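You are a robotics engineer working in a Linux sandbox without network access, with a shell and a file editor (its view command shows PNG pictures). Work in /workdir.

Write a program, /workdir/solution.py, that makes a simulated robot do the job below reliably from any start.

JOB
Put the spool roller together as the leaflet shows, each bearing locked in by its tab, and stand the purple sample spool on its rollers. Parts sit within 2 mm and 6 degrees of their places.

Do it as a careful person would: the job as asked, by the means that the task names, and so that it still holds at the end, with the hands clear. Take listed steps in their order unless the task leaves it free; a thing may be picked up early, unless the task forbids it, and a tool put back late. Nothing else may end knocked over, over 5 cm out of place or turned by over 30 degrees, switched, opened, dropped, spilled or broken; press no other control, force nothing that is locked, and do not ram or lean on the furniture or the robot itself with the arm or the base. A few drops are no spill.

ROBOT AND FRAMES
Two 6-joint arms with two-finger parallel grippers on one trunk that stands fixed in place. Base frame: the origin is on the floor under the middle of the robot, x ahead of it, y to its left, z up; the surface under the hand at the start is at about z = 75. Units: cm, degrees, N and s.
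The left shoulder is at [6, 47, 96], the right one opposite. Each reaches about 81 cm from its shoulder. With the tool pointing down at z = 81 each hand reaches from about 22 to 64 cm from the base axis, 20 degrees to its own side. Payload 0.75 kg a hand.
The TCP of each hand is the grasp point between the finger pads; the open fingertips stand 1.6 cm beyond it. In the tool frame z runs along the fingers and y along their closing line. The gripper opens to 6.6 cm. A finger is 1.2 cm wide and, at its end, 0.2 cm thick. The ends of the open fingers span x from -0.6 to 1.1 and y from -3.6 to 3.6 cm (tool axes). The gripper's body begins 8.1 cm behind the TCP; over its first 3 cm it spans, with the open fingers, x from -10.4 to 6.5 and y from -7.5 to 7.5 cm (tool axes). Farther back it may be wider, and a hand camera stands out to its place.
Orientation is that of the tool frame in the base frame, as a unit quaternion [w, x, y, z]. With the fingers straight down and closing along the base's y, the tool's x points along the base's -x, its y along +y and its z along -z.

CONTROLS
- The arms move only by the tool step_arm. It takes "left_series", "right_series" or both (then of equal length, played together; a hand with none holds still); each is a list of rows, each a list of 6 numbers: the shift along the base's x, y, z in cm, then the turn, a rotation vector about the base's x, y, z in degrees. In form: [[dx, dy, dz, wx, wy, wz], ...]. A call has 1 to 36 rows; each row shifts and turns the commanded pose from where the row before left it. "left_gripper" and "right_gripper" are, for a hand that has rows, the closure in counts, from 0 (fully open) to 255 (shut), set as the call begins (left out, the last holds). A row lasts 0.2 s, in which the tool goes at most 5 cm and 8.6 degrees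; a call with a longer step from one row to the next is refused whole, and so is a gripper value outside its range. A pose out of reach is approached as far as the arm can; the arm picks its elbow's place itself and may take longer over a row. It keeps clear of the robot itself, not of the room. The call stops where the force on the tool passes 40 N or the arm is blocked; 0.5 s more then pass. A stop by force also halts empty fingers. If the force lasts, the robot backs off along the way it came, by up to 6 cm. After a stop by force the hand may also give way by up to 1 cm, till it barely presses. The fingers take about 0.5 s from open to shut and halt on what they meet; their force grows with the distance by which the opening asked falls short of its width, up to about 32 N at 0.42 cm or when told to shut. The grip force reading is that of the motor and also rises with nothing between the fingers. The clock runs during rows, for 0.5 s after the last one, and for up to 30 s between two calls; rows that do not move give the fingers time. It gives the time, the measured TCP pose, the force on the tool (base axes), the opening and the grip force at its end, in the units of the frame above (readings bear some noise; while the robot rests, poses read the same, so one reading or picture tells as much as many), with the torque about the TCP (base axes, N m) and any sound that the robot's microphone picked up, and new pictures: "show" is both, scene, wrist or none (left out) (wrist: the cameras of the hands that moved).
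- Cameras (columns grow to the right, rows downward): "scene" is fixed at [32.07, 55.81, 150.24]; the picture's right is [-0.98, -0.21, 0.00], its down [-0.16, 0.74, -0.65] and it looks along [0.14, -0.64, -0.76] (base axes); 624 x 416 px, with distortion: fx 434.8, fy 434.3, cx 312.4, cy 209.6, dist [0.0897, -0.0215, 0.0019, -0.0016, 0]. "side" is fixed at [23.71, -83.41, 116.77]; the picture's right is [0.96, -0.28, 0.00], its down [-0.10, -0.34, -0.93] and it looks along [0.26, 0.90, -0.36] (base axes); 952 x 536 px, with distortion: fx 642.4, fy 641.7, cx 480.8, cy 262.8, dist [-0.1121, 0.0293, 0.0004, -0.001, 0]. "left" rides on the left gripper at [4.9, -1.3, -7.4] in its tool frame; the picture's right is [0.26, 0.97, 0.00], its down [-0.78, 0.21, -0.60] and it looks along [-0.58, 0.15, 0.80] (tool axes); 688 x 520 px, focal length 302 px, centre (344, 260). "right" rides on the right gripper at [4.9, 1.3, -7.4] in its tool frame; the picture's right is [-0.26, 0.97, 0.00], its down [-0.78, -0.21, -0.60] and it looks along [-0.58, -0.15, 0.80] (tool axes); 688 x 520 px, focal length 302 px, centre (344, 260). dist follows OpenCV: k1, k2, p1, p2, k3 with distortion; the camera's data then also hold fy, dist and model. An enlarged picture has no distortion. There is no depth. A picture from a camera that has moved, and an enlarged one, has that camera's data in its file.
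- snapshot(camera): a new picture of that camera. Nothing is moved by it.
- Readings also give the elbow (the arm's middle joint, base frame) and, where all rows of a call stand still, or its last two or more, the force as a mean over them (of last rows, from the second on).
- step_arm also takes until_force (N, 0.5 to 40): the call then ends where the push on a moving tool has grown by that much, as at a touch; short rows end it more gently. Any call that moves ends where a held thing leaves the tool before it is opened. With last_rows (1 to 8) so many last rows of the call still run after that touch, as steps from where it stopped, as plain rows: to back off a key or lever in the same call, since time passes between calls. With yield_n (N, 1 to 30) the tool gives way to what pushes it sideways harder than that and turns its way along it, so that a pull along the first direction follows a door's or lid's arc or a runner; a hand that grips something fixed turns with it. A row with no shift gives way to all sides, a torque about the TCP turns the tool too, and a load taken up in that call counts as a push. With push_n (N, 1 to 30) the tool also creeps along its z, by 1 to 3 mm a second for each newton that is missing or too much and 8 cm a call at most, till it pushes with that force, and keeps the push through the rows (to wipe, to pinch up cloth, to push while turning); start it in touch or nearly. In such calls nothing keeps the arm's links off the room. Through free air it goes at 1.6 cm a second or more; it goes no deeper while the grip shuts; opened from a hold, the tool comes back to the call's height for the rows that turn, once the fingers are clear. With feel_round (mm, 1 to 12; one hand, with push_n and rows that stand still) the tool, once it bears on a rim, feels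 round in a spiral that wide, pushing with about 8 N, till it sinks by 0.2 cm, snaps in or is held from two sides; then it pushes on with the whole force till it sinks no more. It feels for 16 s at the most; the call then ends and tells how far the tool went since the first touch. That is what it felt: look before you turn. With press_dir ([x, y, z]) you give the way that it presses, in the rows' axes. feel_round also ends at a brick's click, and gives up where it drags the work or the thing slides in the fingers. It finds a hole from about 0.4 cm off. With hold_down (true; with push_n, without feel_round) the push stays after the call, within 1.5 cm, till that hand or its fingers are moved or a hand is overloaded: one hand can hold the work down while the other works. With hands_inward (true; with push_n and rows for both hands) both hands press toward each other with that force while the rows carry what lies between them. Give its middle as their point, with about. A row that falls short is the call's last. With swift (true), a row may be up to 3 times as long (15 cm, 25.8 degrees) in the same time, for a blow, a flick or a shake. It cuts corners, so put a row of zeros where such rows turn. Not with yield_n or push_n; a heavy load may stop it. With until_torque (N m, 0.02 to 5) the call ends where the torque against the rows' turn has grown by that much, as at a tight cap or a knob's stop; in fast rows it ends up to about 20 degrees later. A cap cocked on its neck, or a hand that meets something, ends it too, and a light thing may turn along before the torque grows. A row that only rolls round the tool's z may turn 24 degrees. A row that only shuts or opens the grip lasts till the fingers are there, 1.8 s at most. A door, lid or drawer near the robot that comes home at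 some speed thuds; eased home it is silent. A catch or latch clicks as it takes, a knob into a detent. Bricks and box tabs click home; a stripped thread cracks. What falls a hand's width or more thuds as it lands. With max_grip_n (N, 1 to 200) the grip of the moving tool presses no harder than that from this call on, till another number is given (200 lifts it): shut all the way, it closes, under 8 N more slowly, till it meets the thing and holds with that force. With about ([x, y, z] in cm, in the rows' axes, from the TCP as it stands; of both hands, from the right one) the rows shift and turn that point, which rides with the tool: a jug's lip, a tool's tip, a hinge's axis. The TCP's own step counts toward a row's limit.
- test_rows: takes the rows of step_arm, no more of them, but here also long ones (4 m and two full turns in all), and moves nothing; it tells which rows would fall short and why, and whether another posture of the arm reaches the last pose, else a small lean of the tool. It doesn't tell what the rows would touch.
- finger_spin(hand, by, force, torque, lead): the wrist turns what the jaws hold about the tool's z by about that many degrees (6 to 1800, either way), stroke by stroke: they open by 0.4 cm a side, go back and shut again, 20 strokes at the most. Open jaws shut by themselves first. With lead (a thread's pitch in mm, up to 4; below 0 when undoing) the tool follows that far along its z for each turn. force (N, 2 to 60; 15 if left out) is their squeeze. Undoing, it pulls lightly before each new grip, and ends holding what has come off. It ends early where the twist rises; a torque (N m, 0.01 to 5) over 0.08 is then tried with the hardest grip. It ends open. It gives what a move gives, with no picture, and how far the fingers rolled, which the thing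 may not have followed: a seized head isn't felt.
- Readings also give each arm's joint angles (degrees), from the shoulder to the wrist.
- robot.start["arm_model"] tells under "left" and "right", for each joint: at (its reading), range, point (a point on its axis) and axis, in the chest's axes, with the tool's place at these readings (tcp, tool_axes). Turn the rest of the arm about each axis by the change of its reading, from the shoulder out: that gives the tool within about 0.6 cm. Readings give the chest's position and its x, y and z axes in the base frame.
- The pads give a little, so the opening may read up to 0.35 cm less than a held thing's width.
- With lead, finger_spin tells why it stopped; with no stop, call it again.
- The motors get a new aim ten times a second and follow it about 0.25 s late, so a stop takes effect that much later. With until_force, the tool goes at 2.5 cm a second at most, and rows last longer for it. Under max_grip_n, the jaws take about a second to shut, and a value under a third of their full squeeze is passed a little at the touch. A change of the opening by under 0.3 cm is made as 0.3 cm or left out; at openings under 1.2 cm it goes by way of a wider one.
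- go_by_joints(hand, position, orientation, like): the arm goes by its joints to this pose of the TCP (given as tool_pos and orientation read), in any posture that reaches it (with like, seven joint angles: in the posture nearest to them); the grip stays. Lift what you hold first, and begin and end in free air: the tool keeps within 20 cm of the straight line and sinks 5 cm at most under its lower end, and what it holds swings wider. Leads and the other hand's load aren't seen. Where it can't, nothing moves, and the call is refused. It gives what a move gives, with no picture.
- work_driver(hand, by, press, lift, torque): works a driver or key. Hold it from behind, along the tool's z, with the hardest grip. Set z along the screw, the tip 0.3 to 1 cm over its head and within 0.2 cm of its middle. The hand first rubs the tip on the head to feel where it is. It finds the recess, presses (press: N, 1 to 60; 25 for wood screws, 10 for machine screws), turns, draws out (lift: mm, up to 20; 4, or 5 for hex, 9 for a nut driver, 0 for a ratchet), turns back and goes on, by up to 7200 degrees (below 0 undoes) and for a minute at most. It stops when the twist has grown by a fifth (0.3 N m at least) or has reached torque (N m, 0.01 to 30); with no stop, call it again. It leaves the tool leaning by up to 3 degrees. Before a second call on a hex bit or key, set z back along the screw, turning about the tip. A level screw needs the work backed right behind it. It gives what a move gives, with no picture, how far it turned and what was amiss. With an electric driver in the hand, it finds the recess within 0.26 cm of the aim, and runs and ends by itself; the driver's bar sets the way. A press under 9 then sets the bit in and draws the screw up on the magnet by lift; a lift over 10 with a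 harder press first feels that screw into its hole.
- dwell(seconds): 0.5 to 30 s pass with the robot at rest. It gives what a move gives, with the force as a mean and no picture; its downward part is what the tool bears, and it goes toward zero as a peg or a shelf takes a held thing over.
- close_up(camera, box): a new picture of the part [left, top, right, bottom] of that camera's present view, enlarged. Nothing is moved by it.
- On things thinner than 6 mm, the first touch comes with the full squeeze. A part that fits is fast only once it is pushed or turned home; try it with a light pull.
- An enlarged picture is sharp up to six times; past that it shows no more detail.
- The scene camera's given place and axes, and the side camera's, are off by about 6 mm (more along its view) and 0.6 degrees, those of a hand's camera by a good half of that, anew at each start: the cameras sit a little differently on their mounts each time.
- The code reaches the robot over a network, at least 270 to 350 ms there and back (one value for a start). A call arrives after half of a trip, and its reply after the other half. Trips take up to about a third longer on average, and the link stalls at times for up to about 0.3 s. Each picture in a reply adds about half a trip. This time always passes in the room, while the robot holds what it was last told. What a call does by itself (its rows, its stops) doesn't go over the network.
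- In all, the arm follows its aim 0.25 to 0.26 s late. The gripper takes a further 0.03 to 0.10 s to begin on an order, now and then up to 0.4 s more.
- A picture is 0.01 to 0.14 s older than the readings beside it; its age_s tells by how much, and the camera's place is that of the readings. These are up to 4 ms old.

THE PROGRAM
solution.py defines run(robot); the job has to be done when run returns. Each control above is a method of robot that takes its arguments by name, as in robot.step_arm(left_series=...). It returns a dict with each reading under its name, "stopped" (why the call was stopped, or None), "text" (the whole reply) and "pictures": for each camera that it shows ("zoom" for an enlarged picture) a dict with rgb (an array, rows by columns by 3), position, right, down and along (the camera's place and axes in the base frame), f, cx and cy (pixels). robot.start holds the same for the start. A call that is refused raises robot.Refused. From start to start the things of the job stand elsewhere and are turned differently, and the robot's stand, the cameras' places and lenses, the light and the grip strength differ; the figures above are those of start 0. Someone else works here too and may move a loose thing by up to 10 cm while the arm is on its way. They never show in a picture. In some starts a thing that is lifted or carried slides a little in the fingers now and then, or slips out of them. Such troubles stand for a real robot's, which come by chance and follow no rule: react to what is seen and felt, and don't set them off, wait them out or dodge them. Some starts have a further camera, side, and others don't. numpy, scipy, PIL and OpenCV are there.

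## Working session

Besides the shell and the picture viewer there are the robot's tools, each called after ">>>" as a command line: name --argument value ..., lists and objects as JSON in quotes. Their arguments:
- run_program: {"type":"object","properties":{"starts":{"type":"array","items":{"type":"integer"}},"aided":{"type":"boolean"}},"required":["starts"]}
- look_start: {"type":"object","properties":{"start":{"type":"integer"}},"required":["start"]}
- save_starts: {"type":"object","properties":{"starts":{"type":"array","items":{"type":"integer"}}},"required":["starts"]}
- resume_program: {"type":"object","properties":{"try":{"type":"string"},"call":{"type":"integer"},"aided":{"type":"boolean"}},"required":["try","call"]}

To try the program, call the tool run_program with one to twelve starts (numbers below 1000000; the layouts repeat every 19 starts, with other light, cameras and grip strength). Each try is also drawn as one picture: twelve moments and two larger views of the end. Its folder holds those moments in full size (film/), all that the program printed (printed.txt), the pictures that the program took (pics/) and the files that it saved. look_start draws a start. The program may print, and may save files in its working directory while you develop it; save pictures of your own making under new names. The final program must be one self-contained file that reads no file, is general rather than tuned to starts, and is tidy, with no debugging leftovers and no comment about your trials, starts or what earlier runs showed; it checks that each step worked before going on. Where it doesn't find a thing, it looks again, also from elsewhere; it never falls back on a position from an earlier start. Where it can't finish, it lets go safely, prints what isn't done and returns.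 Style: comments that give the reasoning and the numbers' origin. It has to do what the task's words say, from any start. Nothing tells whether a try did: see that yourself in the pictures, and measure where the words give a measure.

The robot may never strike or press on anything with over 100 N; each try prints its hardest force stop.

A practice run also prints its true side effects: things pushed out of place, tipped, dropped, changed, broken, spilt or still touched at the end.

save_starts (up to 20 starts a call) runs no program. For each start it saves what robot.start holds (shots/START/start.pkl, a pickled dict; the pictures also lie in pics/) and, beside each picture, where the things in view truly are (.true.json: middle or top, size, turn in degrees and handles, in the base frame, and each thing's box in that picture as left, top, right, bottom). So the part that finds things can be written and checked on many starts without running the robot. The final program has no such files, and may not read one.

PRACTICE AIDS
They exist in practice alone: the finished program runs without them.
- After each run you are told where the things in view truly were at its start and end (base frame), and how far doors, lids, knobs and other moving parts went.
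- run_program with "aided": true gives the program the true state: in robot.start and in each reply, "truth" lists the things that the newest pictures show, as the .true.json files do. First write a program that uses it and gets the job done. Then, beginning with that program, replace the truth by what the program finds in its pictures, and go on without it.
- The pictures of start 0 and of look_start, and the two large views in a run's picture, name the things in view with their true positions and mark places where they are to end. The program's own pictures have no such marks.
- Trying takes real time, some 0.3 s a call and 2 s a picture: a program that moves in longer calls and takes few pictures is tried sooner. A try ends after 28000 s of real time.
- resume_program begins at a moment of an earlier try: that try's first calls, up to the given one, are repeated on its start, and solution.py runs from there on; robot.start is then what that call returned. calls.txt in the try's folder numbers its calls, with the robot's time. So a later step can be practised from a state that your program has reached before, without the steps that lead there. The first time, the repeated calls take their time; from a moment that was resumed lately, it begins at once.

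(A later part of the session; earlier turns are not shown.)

```bash
cd /workdir/dev; cat src/90_job*
```

```text
RIMS = {FRAME: 0.9, ROLLER: 2.9, BEARING: 0.5, TAB: 2.2, GUIDE: 0.9, SPOOL: 0.44}
DITHER = [(0, 0)] * 3 + [*polygon(0, 0.07, 4), (0, 0), *polygon(0, 0.12, 6), (0, 0), *polygon(0, 0.18, 6)]
PUSH_WAY = rot((-48, 0, 0)) @ -UP
# A bearing is short for its width: pushed at its middle it tips over, and then binds like a drawer.
# So it is pushed low, and in rounds, as it comes free when the push lets up: (height, righting, force).
PUSH_ROUNDS = ((-0.3, 3, 1), (-0.45, 3, 2), (0, 0, 2), (-0.3, 0, 4))
STAND_BY = (4.5, 2.8)
PUSHES = [grasp_pose(np.array([0, 0.45, -0.11]), m * np.cross(X, PUSH_WAY), PUSH_WAY, 0) for m in (1, -1)]


class Pusher:
    """One hand's shut fingertips before a bearing. Places are where the bearing's middle would be if it touched them."""

    def __init__(self, arm, place, base):
        self.arm, self.axis = arm, base @ place.T @ pose(at=-CRADLE_Y * Y)
        self.stance = min(PUSHES, key=lambda P: strain(arm, self.axis @ P))
        self.out, self.trim, self.spot = place.out, np.zeros(3), np.zeros(3)
        self.proud = -(inv(place.T) @ place.thing.seat)[:3, 1] * (1, 0, 1)

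    def choose_spot(self, height, righting):
        """Push at that height, and toward the side of a canted bearing that stands proud; cradle and rails set the limits."""
        self.spot = np.clip(height * UP + righting * self.proud, (-0.2, 0, -0.45), (0.2, 0, 0.5))

    def tool(self, out, up=0.0):
        return self.axis @ pose(at=self.spot + self.trim + (0, out, up)) @ self.stance

    @property
    def tip(self):
        return (inv(self.axis) @ self.arm.tool @ inv(self.stance))[:3, 3]


def push(pushers, step, force):
    """Move both tips in by step, and press with force besides; gives their mean distance from the frames' middles."""
    play({p.arm: p.arm.pressing(p.tool(p.tip[1] - step), -force * p.axis[:3, 1]) for p in pushers})
    for p in pushers:
        p.trim -= (p.tip - p.spot) * (0.6, 0, 0.5)
    return np.mean([p.tip[1] for p in pushers])


class Job(Hands):
    """Building the spool roller."""

    def __init__(self, robot):
        super().__init__(robot)
        self.foot = Place(BASE, np.eye(4), [])
        self.groups = leaflet(self.foot)

    @property
    def base(self):
        return self.foot.thing

    def built(self):
        return [thing for thing in self.things if thing.seat is not None]

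    def set_base(self, T):
        for thing in self.built():
            thing.T = T @ thing.seat

    def place_base(self):
        if self.missing([BASE]):
            self.survey()
        base, = self.all(BASE)
        (x, y), (u, v) = (tray[:2, 3] for tray in self.trays)
        middle = (max(min(x, u) - 3.4, 34), (y + v) / 2 - np.clip((y + v) / 2, -1.5, 1.5), TABLE)
        goals = [pose((0, 0, turn), middle) for turn in ((0, 180) if middle[0] < 42 else (0,))]

        def handy():
            return any(norm(step[:3]) < 3 and abs(step[5]) < 15 for step in (apart(goal, base.T) for goal in goals))

        if self.holder() or not handy():
            self.put_down(self.holder() or self.fetch(BASE, goals), goals)
        if not handy():
            raise Failed('the base does not stand where both arms can work at it')
        self.foot.thing, base.seat = base, np.eye(4)

    def holder(self):
        return next((arm for arm in self.arms if arm.held), None)

    def facing(self, thing):
        """The arm on a built-in part's side of the base, which can look into the housings there."""
        return self.left if thing.centre[1] > self.base.centre[1] else self.right

    def see_assembly(self, arm, anchors, reach=1.2, turns=(0, -4, 4)):
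        """Find what is built so far, and then the anchors alone; gives whether both show."""
        built = self.built()
        whole = joined(FRAME if len(built) > 1 else BASE, [(t.shape, t.seat) for t in built])
        part = joined(anchors[0].kind, [(place.thing.shape, place.thing.seat) for place in anchors])
        picture = arm.picture(carry(self.base.T, part.shape.centre), part.shape.radius + reach)
        guesses = [about(self.base.centre, (0, 0, turn)) @ level(self.base.T, TABLE) for turn in turns]
        T, _, share = picture.match(whole, guesses, reach, self.blockers(arm, picture, *built), 2)
        if share < 0.6:
            return False
        self.set_base(T)
        # The base lies flat, but a frame sways in its slot.
        start, sway = (level(T, T[2, 3]), 0.2) if part.name == 'base' else (T, 2)
        T, info, share = picture.best_fit(part, [start], [spread([0.2, 0.2, 0.2, sway, sway, 2])],
                                          self.blockers(arm, picture, *(place.thing for place in anchors)))
        if share < 0.6:
            return False
        self.set_base(fuse(level(T, TABLE), spread([1, 1, 0.08, 1, 1, 5]), T, info)[0])
        return True

    def locate(self, arm, anchors):
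        """See the assembly from where the arm is, or from beside that if the load is in the way."""
        here, things = arm.tool, [place.thing for place in anchors]
        T = self.vantage(arm, here, Group([(t.shape, t.seat) for t in things]), self.base.T, 0.4, *things)
        if norm(T[:3, 3] - here[:3, 3]) > 1:
            self.travel(arm, T, alone=False)
        if self.see_assembly(arm, anchors):
            return
        for turn, arm in itertools.product((10, 170, 80, -70), sorted(self.arms, key=lambda arm: bool(arm.held))):
            if self.view(arm, self.base.centre, arm.sight(self.base.centre, turn, 20), 36):
                if self.see_assembly(arm, [self.foot], 12, range(0, 360, 8)):
                    raise Failed('the base has been moved')
        raise Failed('the base is not to be found')

    def tool_for(self, arm, place, *by, motion=np.eye(4)):
        """The tool's pose that has the held part so far from its place, in the place's axes."""
        return self.base.T @ place.T @ pose(at=by) @ motion @ inv(arm.hold)

    def offset(self, arm, place):
        return (inv(self.base.T @ place.T) @ arm.tool @ arm.hold)[:3, 3]

    def line_up(self, arm, place):
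        """See where the place is now, and hover over it."""
        self.locate(arm, place.anchors)
        T = self.tool_for(arm, place, 0, 0, RIMS[place.kind] + 2)
        if norm(T[:3, 3] - arm.tool[:3, 3]) > 1:
            self.travel(arm, T)

    def aim_anew(self, arm, place):
        arm.move(self.tool_for(arm, place, 0, 0, RIMS[place.kind] + 2), speed=1)
        if not self.see_hold(arm):
            raise Failed(f'the {place.kind.name} has slid')
        self.line_up(arm, place)

    def lean_on(self, arm, place, T, force):
        """Go to the tool pose T, and push on from there with a force in the place's axes."""
        play({arm: arm.pressing(T, (self.base.T @ place.T)[:3, :3] @ force, 5)})

    def peck(self, arm, place):
        """Lower the part on its place till it sinks past the rim."""
        rim, trim, doubt = RIMS[place.kind], np.zeros(2), 0
        for dither in DITHER:
            if doubt >= 4:
                self.aim_anew(arm, place)
                doubt = 0
            x, y = dither - trim
            arm.move(self.tool_for(arm, place, x, y, rim + 0.8), speed=1, rest=1)
            arm.glide(self.tool_for(arm, place, x, y, rim + 0.1))
            miss = self.offset(arm, place)[:2] - dither
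            if norm(miss) > 0.6:
                raise Failed(f'the {place.kind.name} is held off its place')
            trim += 0.6 * miss
            if norm(miss) > 0.15:
                continue
            arm.glide(self.tool_for(arm, place, x, y, rim - 0.55))
            if self.offset(arm, place)[2] > rim - 0.28:
                arm.press(-5 * UP)
            sunk = rim - self.offset(arm, place)[2]
            if sunk > 0.28:
                return self.seat(arm, place)
            # A part that has sunk with one end only may have turned in the fingers.
            doubt += 4 if sunk > 0.15 else 1
        raise Failed(f'the {place.kind.name} does not go in')

    def tilt_in(self, arm, place):
        """One flange goes in first and is laid against its frame; that leaves room for the other."""
        side = arm.side * np.sign(self.base.T[1, 1])

        def tool(up, tilt, y):
            return self.tool_for(arm, place, 0, y * side, up, motion=about((0, -3 * side, 0), (tilt * side, 0, 0)))

        arm.move(tool(3.3, 12, 0.15))
        arm.settle(tool(3.3, 12, 0.15), carry(arm.hold, (0, -3 * side, -1.3)))
        for step in ((2.1, 12, 0.15), (2.05, 12, -0.2), (1.9, 0, -0.15), (1.0, 0, -0.05)):
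            arm.glide(tool(*step))
        if self.offset(arm, place)[2] > 2.3:
            raise Failed('the roller does not go in')
        self.seat(arm, place)

    def cradle(self, arm, place):
        """The bearing comes down outside the rails, and goes in between them once the cradle has centred it."""
        tips = np.vstack([finger_sections(side)[0] for side in (-1, 1)])
        inmost = CRADLE_Y + carry(inv(arm.hold), tips)[:, 1].min()
        y = np.clip(RAILS_Y + 0.2 - inmost, 0.03, 0.15)
        arm.move(self.tool_for(arm, place, 0, y + 0.5, 2.2), rest=1)
        arm.move(self.tool_for(arm, place, 0, y + 0.4, 0.6), speed=0.8)
        arm.settle(self.tool_for(arm, place, 0, y + 0.4, 0.6))
        arm.glide(self.tool_for(arm, place, 0, y + 0.2, 0.05))
        self.lean_on(arm, place, self.tool_for(arm, place, 0, y, 0), -0.7 * UP)
        for _ in range(5):
            x, out, z = self.offset(arm, place) - y * Y
            if abs(out) < 0.1 and z < 0.15:
                break
            self.lean_on(arm, place, self.tool_for(arm, place, -0.5 * x, y - 0.7 * out, 0), -1.2 * UP)
        x, out, z = self.offset(arm, place)
        if abs(x) > 0.35 or CRADLE_Y + out > 1.75 or z > 0.3:
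            raise Failed('the bearing does not lie in its cradle')

    def corner_in(self, arm, place):
        """One corner of the blade dips in first and finds the frame's face and its post; then the other follows.

        The channel is only 0.5 mm wider and 0.6 mm thicker than the blade, less than the joints scatter.
        """
        def tool(side, x, y, dip, tilt, swing=0.0):
            """The first corner so far toward its post, out and under the rim; the other one raised and swung out."""
            turn = np.array([0, tilt, -swing]) * side
            return self.tool_for(arm, place, x * side, y, RIMS[TAB] - dip, motion=about((1.5 * side, 0, 0), turn))

        def corner():
            tab = inv(self.base.T @ place.T) @ arm.tool @ arm.hold
            return carry(tab, (1.5 * side, 0, 0)) * (side, 1, 1) - (1.5, 0, RIMS[TAB])

        side = min((1, -1), key=lambda side: strain(arm, tool(side, 0, 0, 0, 18)))
        # How far the tab hangs out of the fingers shows by a touch on top of the frame.
        arm.move(tool(side, -0.4, -TAB_Y, -0.9, 18), speed=1.5)
        arm.settle(tool(side, -0.4, -TAB_Y, -0.9, 18))
        arm.glide(tool(side, -0.4, -TAB_Y, 0.35, 18))
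        arm.hold = inv(arm.tool) @ shifted(arm.tool @ arm.hold, -np.clip(corner()[2], -0.2, 0.6) * UP)
        arm.glide(tool(side, -0.4, -TAB_Y, -0.6, 18), tool(side, -0.75, 0.45, -0.6, 18), speed=0.6)
        arm.settle(tool(side, -0.75, 0.45, -0.6, 18), carry(arm.hold, (1.5 * side, 0, 0)))
        arm.glide(tool(side, -0.75, 0.45, 0.55, 18), speed=0.35)
        # The frame sways in its slot, by up to 4 mm at the top, before it stops the blade.
        face = 0.3
        for _ in range(5):
            self.lean_on(arm, place, tool(side, -0.75, face - 0.18, 0.55, 18), -0.4 * Y)
            before, face = face, corner()[1]
            if face > before - 0.08:
                break
        if not -0.75 < face < 0.35 or corner()[2] > -0.25:
            raise Failed('the tab does not find the face of the frame')
        # 1 N holds the blade to its post; twice that would push the base along.
        hug = np.array([0.9 * side, -0.4, 0])
        self.lean_on(arm, place, tool(side, -0.15, face, 0.55, 18), hug)
        # The second corner clears its post from a tilt of 10 degrees on, if swung from 1 degree in to 2 out.
        for swing in (0.7, 3, -1.5, 5):
            for x, dip, tilt in ((-0.08, 0.42, 10), (-0.03, 0.42, 5), (-0.03, 0.85, 3.5)):
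                self.lean_on(arm, place, tool(side, x, face, dip, tilt, swing), hug)
            if corner()[2] < -0.42:
                break
        else:
            raise Failed('the tab does not go in')
        self.lean_on(arm, place, tool(side, 0, face + 0.05, 1.1, 0, swing / 2), -UP)
        self.seat(arm, place)
        if corner()[1] > face + 0.5:
            raise Failed('the tab is not between its rails')

    def seat(self, arm, place):
        """Go down to the seat in steps too short to build up much force, and rock the part if it binds."""
        x, y, top = self.offset(arm, place)
        for z in np.linspace(top, -0.2, 1 + math.ceil(abs(top + 0.2) / 0.8))[1:]:
            arm.glide(self.tool_for(arm, place, x, y, z), speed=0.35)
            if self.offset(arm, place)[2] > z + 0.45:
                break
        for x, y in ((0, 0), (1, 0), (-1, 0), (0, 1), (0, -1), (0, 0)):
            if self.offset(arm, place)[2] < 0.15:
                return
            arm.press(self.base.T[:3, :3] @ (1.5 * x, 1.5 * y, -6))
        if self.offset(arm, place)[2] > 0.25:
            raise Failed(f'the {place.kind.name} does not go down')

    def build_in(self, group):
        """Put one more part of this group at its place."""
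        free, kind = [place for place in group if not place.thing], group[0].kind
        goals = [self.base.T @ place.T for place in free]
        arm = self.holder() or self.fetch(kind, goals)
        place, thing = free[self.bring(arm, goals, RIMS[kind] + 2)], arm.held
        self.line_up(arm, place)
        {ROLLER: self.tilt_in, BEARING: self.cradle, TAB: self.corner_in}.get(kind, self.peck)(arm, place)
        self.let_go(arm)
        place.thing, thing.seat = thing, place.T
        self.inspect(arm, place)

    def sits(self, arm, place):
        """Whether a picture shows the part at its place, or None if it shows too little of it.

        A bearing may be anywhere along its cradle, and canted. The spool has play between the
        rollers' flanges, but leans only where it stands on one of them.
        """
        thing, kind, T0 = place.thing, place.kind, self.base.T @ place.T
        picture = arm.picture(thing.centre, thing.shape.radius + 1.1)
        others = self.blockers(arm, picture, thing)
        starts, play, cant = [np.eye(4)], 0.08, 2
        if kind is BEARING:
            starts, play, cant = [pose(at=(y - CRADLE_Y) * Y) for y in np.arange(BEARING_Y, 1.9, 0.27)], 2, 8
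            starts += [pose((x, 0, z), (0.5 - CRADLE_Y) * Y) for x, z in polygon(0, 13, 8)]
        elif kind is SPOOL:
            starts, play, cant = [pose(at=y * Y) for y in (-0.2, 0, 0.2)], 0.15, 0.6
        fit = picture.best_fit(kind, [T0 @ T for T in starts], [spread([0.05, 0.1, 0.05, 3, 3, 3], T0)], others)
        T, misfit = fuse(T0, spread([0.08, play, 0.08, cant, cant, cant], T0), *fit[:2])
        if misfit > 4 or not picture.shows(kind, fit[0], fit[2], others, 0.3):
            return None if picture.in_view(kind.shape, fit[0], others) < 0.36 else False
        if kind is BEARING:
            thing.seat = inv(self.base.T) @ T
            self.set_base(self.base.T)
        return True

    def inspect(self, arm, place):
        """Check that a part sits at its place, from other sides too if need be; else note where it is."""
        thing, doubts = place.thing, 0
        for turn in (None, -40, 10, -80):
            if turn is None:
                view, hiding = View(arm.tool @ arm.mount), arm.fingers() + self.bodies(thing)
                if norm(view.camera[:3, 3] - thing.centre) > 30 or view.in_view(thing.shape, thing.T, hiding) < 0.25:
                    continue
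            else:
                arm = self.facing(thing)
                if not self.view(arm, thing.centre, arm.sight(thing.centre, turn, 38), 14 + 2 * thing.shape.radius):
                    continue
            self.locate(arm, place.anchors)
            verdict = self.sits(arm, place)
            if verdict:
                return
            doubts += verdict is False
        if doubts:
            place.thing, thing.seat = None, None
            if not self.look(arm, thing, 1.5):
                self.find_again(thing)
            raise Failed(f'the {thing.kind.name} does not sit right')

    def stand_by(self, pushers):
        """Bring each hand before the bearing on its side; the nearer one first, as it is in the other's way."""
        for p in sorted(pushers, key=lambda p: norm((p.arm.tool[:3, 3] - self.base.centre)[:2])):
            self.travel(p.arm, p.tool(*STAND_BY), alone=False)

    def push_home(self, pair):
        """Push two facing bearings in with both hands at once, so that the base stays where it is."""
        pair, pushers = sorted(pair, key=lambda place: -place.thing.centre[1]), []
        self.stand_by([Pusher(arm, place, self.base.T) for arm, place in zip(self.arms, pair)])
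        for arm, place in zip(self.arms, pair):
            self.inspect(arm, place)
            pushers.append(Pusher(arm, place, self.base.T))
        self.stand_by(pushers)
        for p in pushers:
            p.choose_spot(*PUSH_ROUNDS[0][:2])
            p.arm.move(p.tool(p.out + 1.6, 1.0), gap=0, rest=3)
            p.arm.move(p.tool(p.out + 0.6), speed=1)
            p.arm.settle(p.tool(p.out + 0.6))
        for height, righting, force in PUSH_ROUNDS:
            least, idle = math.inf, 0
            for p in pushers:
                p.choose_spot(height, righting)
            while idle < 2:
                out = push(pushers, 0.3 if 1.2 < least < math.inf else 0.14, force if idle else 0.3)
                least, idle = min(least, out), idle + 1 if out > least - 0.04 else 0
            push(pushers, -0.3, 0)
            if least < BEARING_Y - 0.03:
                break
        for p in pushers:
            p.arm.glide(p.tool(max(1.5, p.tip[1] + 0.5), 0.4), speed=0.5)
            p.arm.move(p.tool(*STAND_BY))
            p.arm.grip(OPEN)
        # The push squeezes the frames too, which may shift the other pair.
        for place in itertools.chain(*self.groups):
            if place.kind is BEARING and place.thing:
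                self.inspect(self.facing(place.thing), place)
        if not all(place.home for place in pair):
            raise Failed('a bearing does not go home')

    def get_ready(self):
        for arm in self.arms:
            arm.take_aim()
        for arm in self.arms:
            self.park(arm)
        self.calibrate()
        self.survey()

    def next_step(self):
        """The first thing in the leaflet's order that is not done, as a function, or None."""
        if not self.trays:
            return self.get_ready
        if not self.base:
            return self.place_base
        for group in self.groups:
            if not all(place.thing for place in group):
                return functools.partial(self.build_in, group)
            if not all(place.home for place in group):
                return functools.partial(self.push_home, group)
        return None

    def recover(self, failures):
        """Draw back from where a step failed, and see to a part that is lost or won't go in."""
        for arm in self.arms:
            thing, T = arm.held, arm.tool
            if thing and arm.gap < arm.grasp.width / 2:
                arm.put_off()
                thing.T = thing.kind.settled(thing.T, self.floor(thing.centre, thing.kind))
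                arm.move(shifted(T, 3 * UP), speed=1)
                self.find_again(thing)
            elif T[2, 3] < TABLE + 9 or clearance(arm.body(T, arm.gap), self.bodies()) < 1:
                arm.move(shifted(T, 3 * UP) if thing else back_off(T, 4), speed=1)
        if self.holder() and failures % 3 == 0:
            self.put_aside(self.holder())

    def work(self):
        """Do step after step; one that fails is taken up again from what is seen then."""
        in_a_row = 0
        for _ in range(30):
            try:
                if in_a_row:
                    self.recover(in_a_row)
                while step := self.next_step():
                    step()
                    in_a_row = 0
                return
            except Exception as trouble:
                print('Trying again:', trouble)
                in_a_row += 1
                if in_a_row > 9:
                    return

    def leave(self):
        """Lay down what a hand still holds, and take both hands out of the way."""
        for _ in range(3):
            try:
                if self.next_step():
                    self.recover(0)
                for arm in sorted(self.arms, key=lambda arm: abs(arm.tool[1, 3])):
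                    self.park(arm)
                return
            except Exception as trouble:
                print('While drawing back:', trouble)

    def undone(self):
        places = [self.foot, *itertools.chain(*self.groups)]
        return collections.Counter(place.kind.name for place in places if not (place.thing and place.home))


def run(robot):
    job = Job(robot)
    job.work()
    job.leave()
    if job.undone():
        print('Not in place:', ', '.join(f'{count} x {name}' for name, count in job.undone().items()))
    else:
        print('The spool roller is put together, and the spool stands on its rollers.')
```

```bash
cd /workdir/dev; cat src/80_plan* src/85_hands*
```

```text
HOVER = 7.0
BARRED = 100.0


def strain(arm, T):
    """How awkward a tool pose is: by its lean, the camera's slant and the room that the joints have left."""
    lean = angle(T[:3, 2], -UP)
    room = min(arm.room(T), arm.room(shifted(T, 4 * UP)), 4 * (62 - lean)) if lean < 67 else -99
    if room < 0:
        return BARRED * (1 - room / 8)
    slant = angle(T[:3, :3] @ ((PAD_X, 0, 2) - arm.mount[:3, 3]), -UP)
    return (lean / 30) ** 2 + max(0, slant - 50) / 15 + 0.3 * max(0, 10 - room) - 0.02 * arm.side * T[1, 3] + 1


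def crowding(arm, T, gap, others):
    """A cost for how near the hand comes to other things at T, and where it hovers behind that."""
    cost, back = 0.0, back_off(T, HOVER)
    for bodies, least, wanted in ((arm.fingers(T, gap), 0.04, 0.35), (arm.bulk(T), 0.3, 1.3),
                                  (arm.fingers(back, OPEN) + arm.bulk(back), 0.3, 1.0)):
        room = clearance(bodies, others, wanted)
        if room < least:
            return BARRED * (1 + (least - room) / (least + 0.12))
        cost += 3 * ((wanted - room) / (wanted - least)) ** 2
    return cost


def best_stance(arm, kind, poses, grasp, others, limit=BARRED):
    """The cheapest way under limit to have a grasp on a part at one of the poses: (cost, index, turn)."""
    found = [(strain(arm, T @ turn @ grasp.pose), i, turn) for i, T in enumerate(poses) for turn in TURNS[kind]
             if T[2, :3] @ turn[:3, :3] @ grasp.pose[:3, 2] < -0.45]
    best = (limit, None, None)
    for cost, i, turn in sorted(found, key=lambda f: f[0]):
        if cost >= best[0]:
            break
        cost += crowding(arm, poses[i] @ turn @ grasp.pose, grasp.gap, others)
        if cost < best[0]:
            best = (cost, i, turn)
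    return best


Plan = collections.namedtuple('Plan', 'cost arm thing grasp')


def takes(bench, things, arms=None):
    """All ways to take one of the things, the cheapest first."""
    found = []
    for thing, arm in itertools.product(things, arms or bench.arms):
        others = bench.bodies(thing)
        for grasp in GRASPS[thing.kind]:
            cost, _, turn = best_stance(arm, thing.kind, [thing.T], grasp, others)
            if turn is not None:
                T = thing.T @ turn @ grasp.pose
                # What has been tried on this thing before, and so did not serve, comes last.
                cost += 3 * sum(norm(apart(T, tried)[3:]) < 10 for tried in thing.tried)
                cost += grasp.cost + 0.003 * np.abs(arm.joints_for(T) - arm.q).max()
                found.append(Plan(cost, arm, thing, grasp._replace(pose=turn @ grasp.pose)))
    return sorted(found, key=lambda take: take.cost)


def best_plan(bench, options, goals):
    """The cheapest of these ways to take a thing with which it can be put at one of the goals, or None."""
    best, limit = None, BARRED
    for take in options:
        if take.cost >= limit:
            break
        cost, i, _ = best_stance(take.arm, take.thing.kind, goals, take.grasp, bench.bodies(take.thing), limit - take.cost)
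        if i is not None:
            limit = take.cost + cost
            best = take._replace(cost=limit)
    return best


def free_spots(bench, thing):
    """Poses in which the thing could lie clear of all else: on the trays, or on the bench between them."""
    middle = (bench.trays[0][:3, 3] + bench.trays[1][:3, 3]) / 2
    places = [carry(tray, (x, y, 0)) for y in (3.1, 15) for x in (0, -3, 3, -6, 6) for tray in bench.trays[::-1]]
    places += [np.r_[middle[:2] + (x, y), TABLE] for x in (-2, -5, 2, 6, 10) for y in (-8.8, 8.8, 0, -3, 3)]
    others, front = bench.bodies(thing), bench.front()
    # A tab would topple off its blade or its head.
    rests = 1 if thing.kind is TAB else None
    return [T for place in places for T in thing.kind.poses(place, 30, rests) if carry(T, thing.shape.skin)[:, 0].min() > front
            and clearance([(thing.shape, shifted(T, 0.45 * UP))], others, 0.4) >= 0.4]


def relay_plan(bench, things, goals):
    """Where no grasp suits both ends: a way to put a thing down so that one does, as (plan, spot)."""
    found = []
    for thing in things:
        options, now = takes(bench, [thing])[:12], thing.T
        for spot in free_spots(bench, thing) if options else []:
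            first = best_plan(bench, options, [spot])
            thing.T = spot
            second = first and best_plan(bench, takes(bench, [thing]), goals)
            thing.T = now
            if second:
                found.append((first._replace(cost=first.cost + second.cost), spot))
            if len(found) >= 5:
                break
        if found:
            return min(found, key=lambda f: f[0].cost)
    return None, None


class Place:
    """Where a part belongs, in the base's axes; its anchors are the places of the parts that hold it."""

    def __init__(self, kind, T, anchors):
        self.kind, self.T, self.anchors, self.thing = kind, T, anchors, None

    @property
    def out(self):
        """How far out from the middle of its frame a bearing sits."""
        return CRADLE_Y + (inv(self.T) @ self.thing.seat)[1, 3]

    @property
    def home(self):
        return self.kind is not BEARING or self.out < BEARING_Y + 0.06


CRADLE_Y, BEARING_Y, RAILS_Y, TAB_Y, TAB_Z = 1.45, 0.2, 1.19, 0.75, 2.8


def leaflet(base):
    """The places of all parts, in the leaflet's order and in the groups that are built together."""
    frames = [Place(FRAME, flip @ pose(at=(0, SLOT_Y, SLOT_FLOOR)), [base]) for flip in FLIPS]
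    rollers = [Place(ROLLER, pose(at=(x, 0, SLOT_FLOOR + SEAT_Z)), frames) for x in (-SEAT_X, SEAT_X)]
    bearings = [[Place(BEARING, frame.T @ pose(at=(m * x, CRADLE_Y, SEAT_Z)), [frame]) for frame, m in zip(frames, (1, -1))]
                for x in (-SEAT_X, SEAT_X)]
    tabs = [Place(TAB, frame.T @ pose(at=(x, TAB_Y, TAB_Z)), [frame]) for frame in frames for x in (-SEAT_X, SEAT_X)]
    guide = Place(GUIDE, pose(at=(HOLE_X, 0, SLOT_FLOOR)), [base])
    spool = Place(SPOOL, pose(at=(0, 0, SLOT_FLOOR + SEAT_Z + math.sqrt((6.47 + 0.9) ** 2 - SEAT_X ** 2))), frames + rollers)
    return [frames, rollers, *bearings, tabs, [guide], [spool]]


class Hands(Bench):
    """Taking a part, carrying it and letting it go."""

    def loose(self, kind):
        return [thing for thing in self.all(kind) if thing.seat is None]

    def fetch(self, kind, goals):
        """Take a loose part of this kind so that it can be put at one of the goals; gives the arm."""
        for _ in range(6):
            if not self.loose(kind):
                self.survey()
            things = self.loose(kind)
            # One that lies where a part is to go would be in the way of the others.
            things = [thing for thing in things if any(norm(thing.centre - carry(T, kind.shape.centre))
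                                                       < 2 * kind.shape.radius for T in goals)] or things
            plan, spot = best_plan(self, takes(self, things), goals), None
            if plan is None:
                plan, spot = relay_plan(self, things, goals)
            if plan is None:
                self.find_again(things[0])
                raise Failed(f'no grasp suits the {kind.name}')
            plan = self.approach(plan, goals if spot is None else [spot])
            if plan:
                self.take(plan)
                if spot is None:
                    return plan.arm
                self.put_down(plan.arm, [spot])
        raise Failed(f'the {kind.name} does not come to lie handily')

    def approach(self, plan, goals):
        """Hover over the thing and look; gives the plan that suits what is seen there, or None."""
        arm, thing = plan.arm, plan.thing
        for _ in range(3):
            self.travel(arm, self.vantage(arm, back_off(thing.T @ plan.grasp.pose, HOVER), thing.shape, thing.T, 0.75, thing))
            if not self.look_round(arm, thing):
                before = thing.centre
                self.find_again(thing)
                if norm(thing.centre - before) > 0.6:
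                    return None
            plan = best_plan(self, takes(self, [thing], [arm]), goals)
            if plan is None or norm(apart(thing.T @ plan.grasp.pose, arm.tool)[3:]) < 25:
                break
        return plan

    def take(self, plan):
        _, arm, thing, grasp = plan
        T = thing.T @ grasp.pose
        thing.tried.append(T)
        if norm(arm.tool[:3, 3] - back_off(T, HOVER)[:3, 3]) > 2:
            self.travel(arm, back_off(T, HOVER))
        arm.grip(grasp.gap)
        arm.move(back_off(T, 2.2), speed=1.5)
        picture = arm.picture(thing.centre, thing.shape.radius + 0.8)
        if picture.coloured(thing.kind, thing.T, self.blockers(arm, picture, thing), 1.0) < (0.1 if thing.kind.painted else 0.5):
            raise Failed(f'the {thing.kind.name} is no longer there')
        for back in (1.0, 0):
            arm.move(back_off(T, back), speed=0.5, rest=1)
            arm.settle(back_off(T, back))
        if norm(carry(arm.tool, PAD) - carry(T, PAD)) > 0.35:
            raise Failed(f'the fingers do not get round the {thing.kind.name}')
        arm.grip(0)
        if abs(arm.gap + 0.08 - grasp.width) > 0.25:
            arm.grip(grasp.gap)
            raise Failed(f'the fingers shut to the wrong width for the {thing.kind.name}')
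        # The pads centre and square the part; what is off along them stays.
        x, _, z, _, turn, _ = apart(inv(T) @ arm.tool, np.eye(4))
        arm.take_up(thing, grasp, inv(grasp.pose @ pose((0, turn, 0), (x, 0, z))))
        arm.move(shifted(arm.tool, 2.5 * UP), speed=0.6, learn=0.6)

    def see_hold(self, arm):
        """Measure how the part sits in the fingers; gives False if it has slid."""
        kind, shape = arm.held.kind, arm.held.shape
        picture = arm.picture(carry(arm.tool @ arm.hold, shape.centre), shape.radius + 0.8)
        T0, pads = arm.tool @ arm.hold, arm.tool @ pose(at=PAD)
        others = arm.fingers() + self.bodies()
        # The camera looks along a tab and can't tell its turn or distance; those are known from when it was taken.
        play = np.array([2, 6, 2]) * (0.02 if kind is TAB else 1)

        def fit_from(turns, shifts):
            starts = [pads @ pose((0, turn, 0), (x, 0, z)) @ inv(pads) @ T0 for turn in turns for x, z in shifts]
            return picture.best_fit(kind, starts, [spread([0.2, 0.04, 0.2, *play], T0, pads)], others)

        fit = fit_from([0], [(0, 0)] + [(-0.15, 0), (0.15, 0)] * (kind is TAB))
        if kind is not TAB and not picture.shows(kind, fit[0], fit[2] + 0.04, others, 0):
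            slid = fit_from((0, -9, 9, -18, 18, -30, 30), ((0, 0), (-0.4, 0), (0.4, 0), (0, 0.5)))
            if picture.merit(kind, slid, others) > picture.merit(kind, fit, others) + 0.1:
                fit = slid
        T, info, share = fit
        if share < (0.45 if kind is TAB else 0.6) or picture.coloured(kind, T, others, 1.0) < 0.3 * (not kind.painted):
            raise Failed(f'the {kind.name} does not show between the fingers')
        if kind is TAB:
            sight = np.r_[unit(pads[:3, 3] - picture.camera[:3, 3]), 0, 0, 0]
            info = blurred(info, np.outer(sight, sight) + spread([0.03] * 6))
        fused, misfit = fuse(T0, spread([0.08, 0.04, 0.08, *play * (1, 0.5, 1)], T0, pads), T, info)
        arm.hold = inv(arm.tool) @ (fused if misfit < 4 or kind is TAB else T)
        step = apart(arm.tool @ arm.hold, T0)
        return norm(step[:3]) < 0.5 and norm(step[3:]) < 8

    def bring(self, arm, goals, height):
        """Carry the held part to that height over the handiest of the goals; gives its index."""
        for _ in range(3):
            _, i, turn = best_stance(arm, arm.held.kind, goals, arm.grasp._replace(pose=inv(arm.hold)), self.bodies(), 2 * BARRED)
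            if i is None:
                raise Failed(f'the {arm.held.kind.name} sits badly in the fingers')
            arm.hold = arm.hold @ inv(turn)
            self.travel(arm, shifted(goals[i], height * UP) @ inv(arm.hold))
            if self.see_hold(arm):
                return i
        raise Failed(f'the {arm.held.kind.name} keeps sliding')

    def let_go(self, arm):
        """Ease off, open as far as there is room, and draw back: the hand strays by up to 4 mm as it starts."""
        thing, arm.sag = arm.held, arm.empty_sag.copy()
        arm.press(np.zeros(3))
        T, others = arm.tool, self.bodies()
        gaps = [arm.grasp.gap + more for more in (0, 0.6, 1.2) if arm.grasp.gap + more <= OPEN]
        arm.grip(max(gaps, key=lambda gap: 0.1 * gap + min(0.3, clearance(arm.fingers(T, gap), others))))
        arm.put_off()
        if thing.kind is BEARING:
            # Straight up, so that a finger that brushes it does not draw it off its cradle.
            arm.move(shifted(T, 2 * UP), speed=0.5, rest=0)
        arm.move(back_off(T, HOVER), speed=1.2)
        arm.grip(OPEN)

    def lower(self, arm, T):
        """Set the held part down, with the tool at T."""
        thing = arm.held
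        arm.move(shifted(T, 0.7 * UP), speed=1)
        arm.settle(shifted(T, 0.7 * UP))
        arm.glide(shifted(T, -0.25 * UP))
        self.let_go(arm)
        if not self.look(arm, thing, 1.2):
            self.find_again(thing)

    def put_down(self, arm, spots):
        self.lower(arm, spots[self.bring(arm, spots, 2.5)] @ inv(arm.hold))

    def put_aside(self, arm):
        """Lay the held part at a free spot: in a way in which it rests, or else just as it hangs."""
        spots = free_spots(self, arm.held)
        try:
            return self.put_down(arm, spots)
        except Failed:
            if not arm.held:
                raise
        others = self.bodies()
        for spot, R in itertools.product(spots, [arm.tool[:3, :3]] + [rot(yaw * UP) @ DOWN for yaw in range(0, 360, 45)]):
            low = min(carry(U, shape.skin)[:, 2].min() for shape, U in arm.fingers(pose(R)) + arm.load(pose(R)))
            middle, floor = carry(spot, arm.held.shape.centre), carry(spot, arm.held.shape.skin)[:, 2].min()
            T = pose(R, np.r_[(middle - carry(pose(R) @ arm.hold, arm.held.shape.centre))[:2], floor - low])
            if arm.room(T) > 0 and clearance(arm.body(shifted(T, 0.5 * UP), arm.grasp.gap), others, 0.4) >= 0.4:
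                self.travel(arm, shifted(T, 2.5 * UP))
                return self.lower(arm, T)
        raise Failed(f'there is no room to lay the {arm.held.kind.name} down')
```

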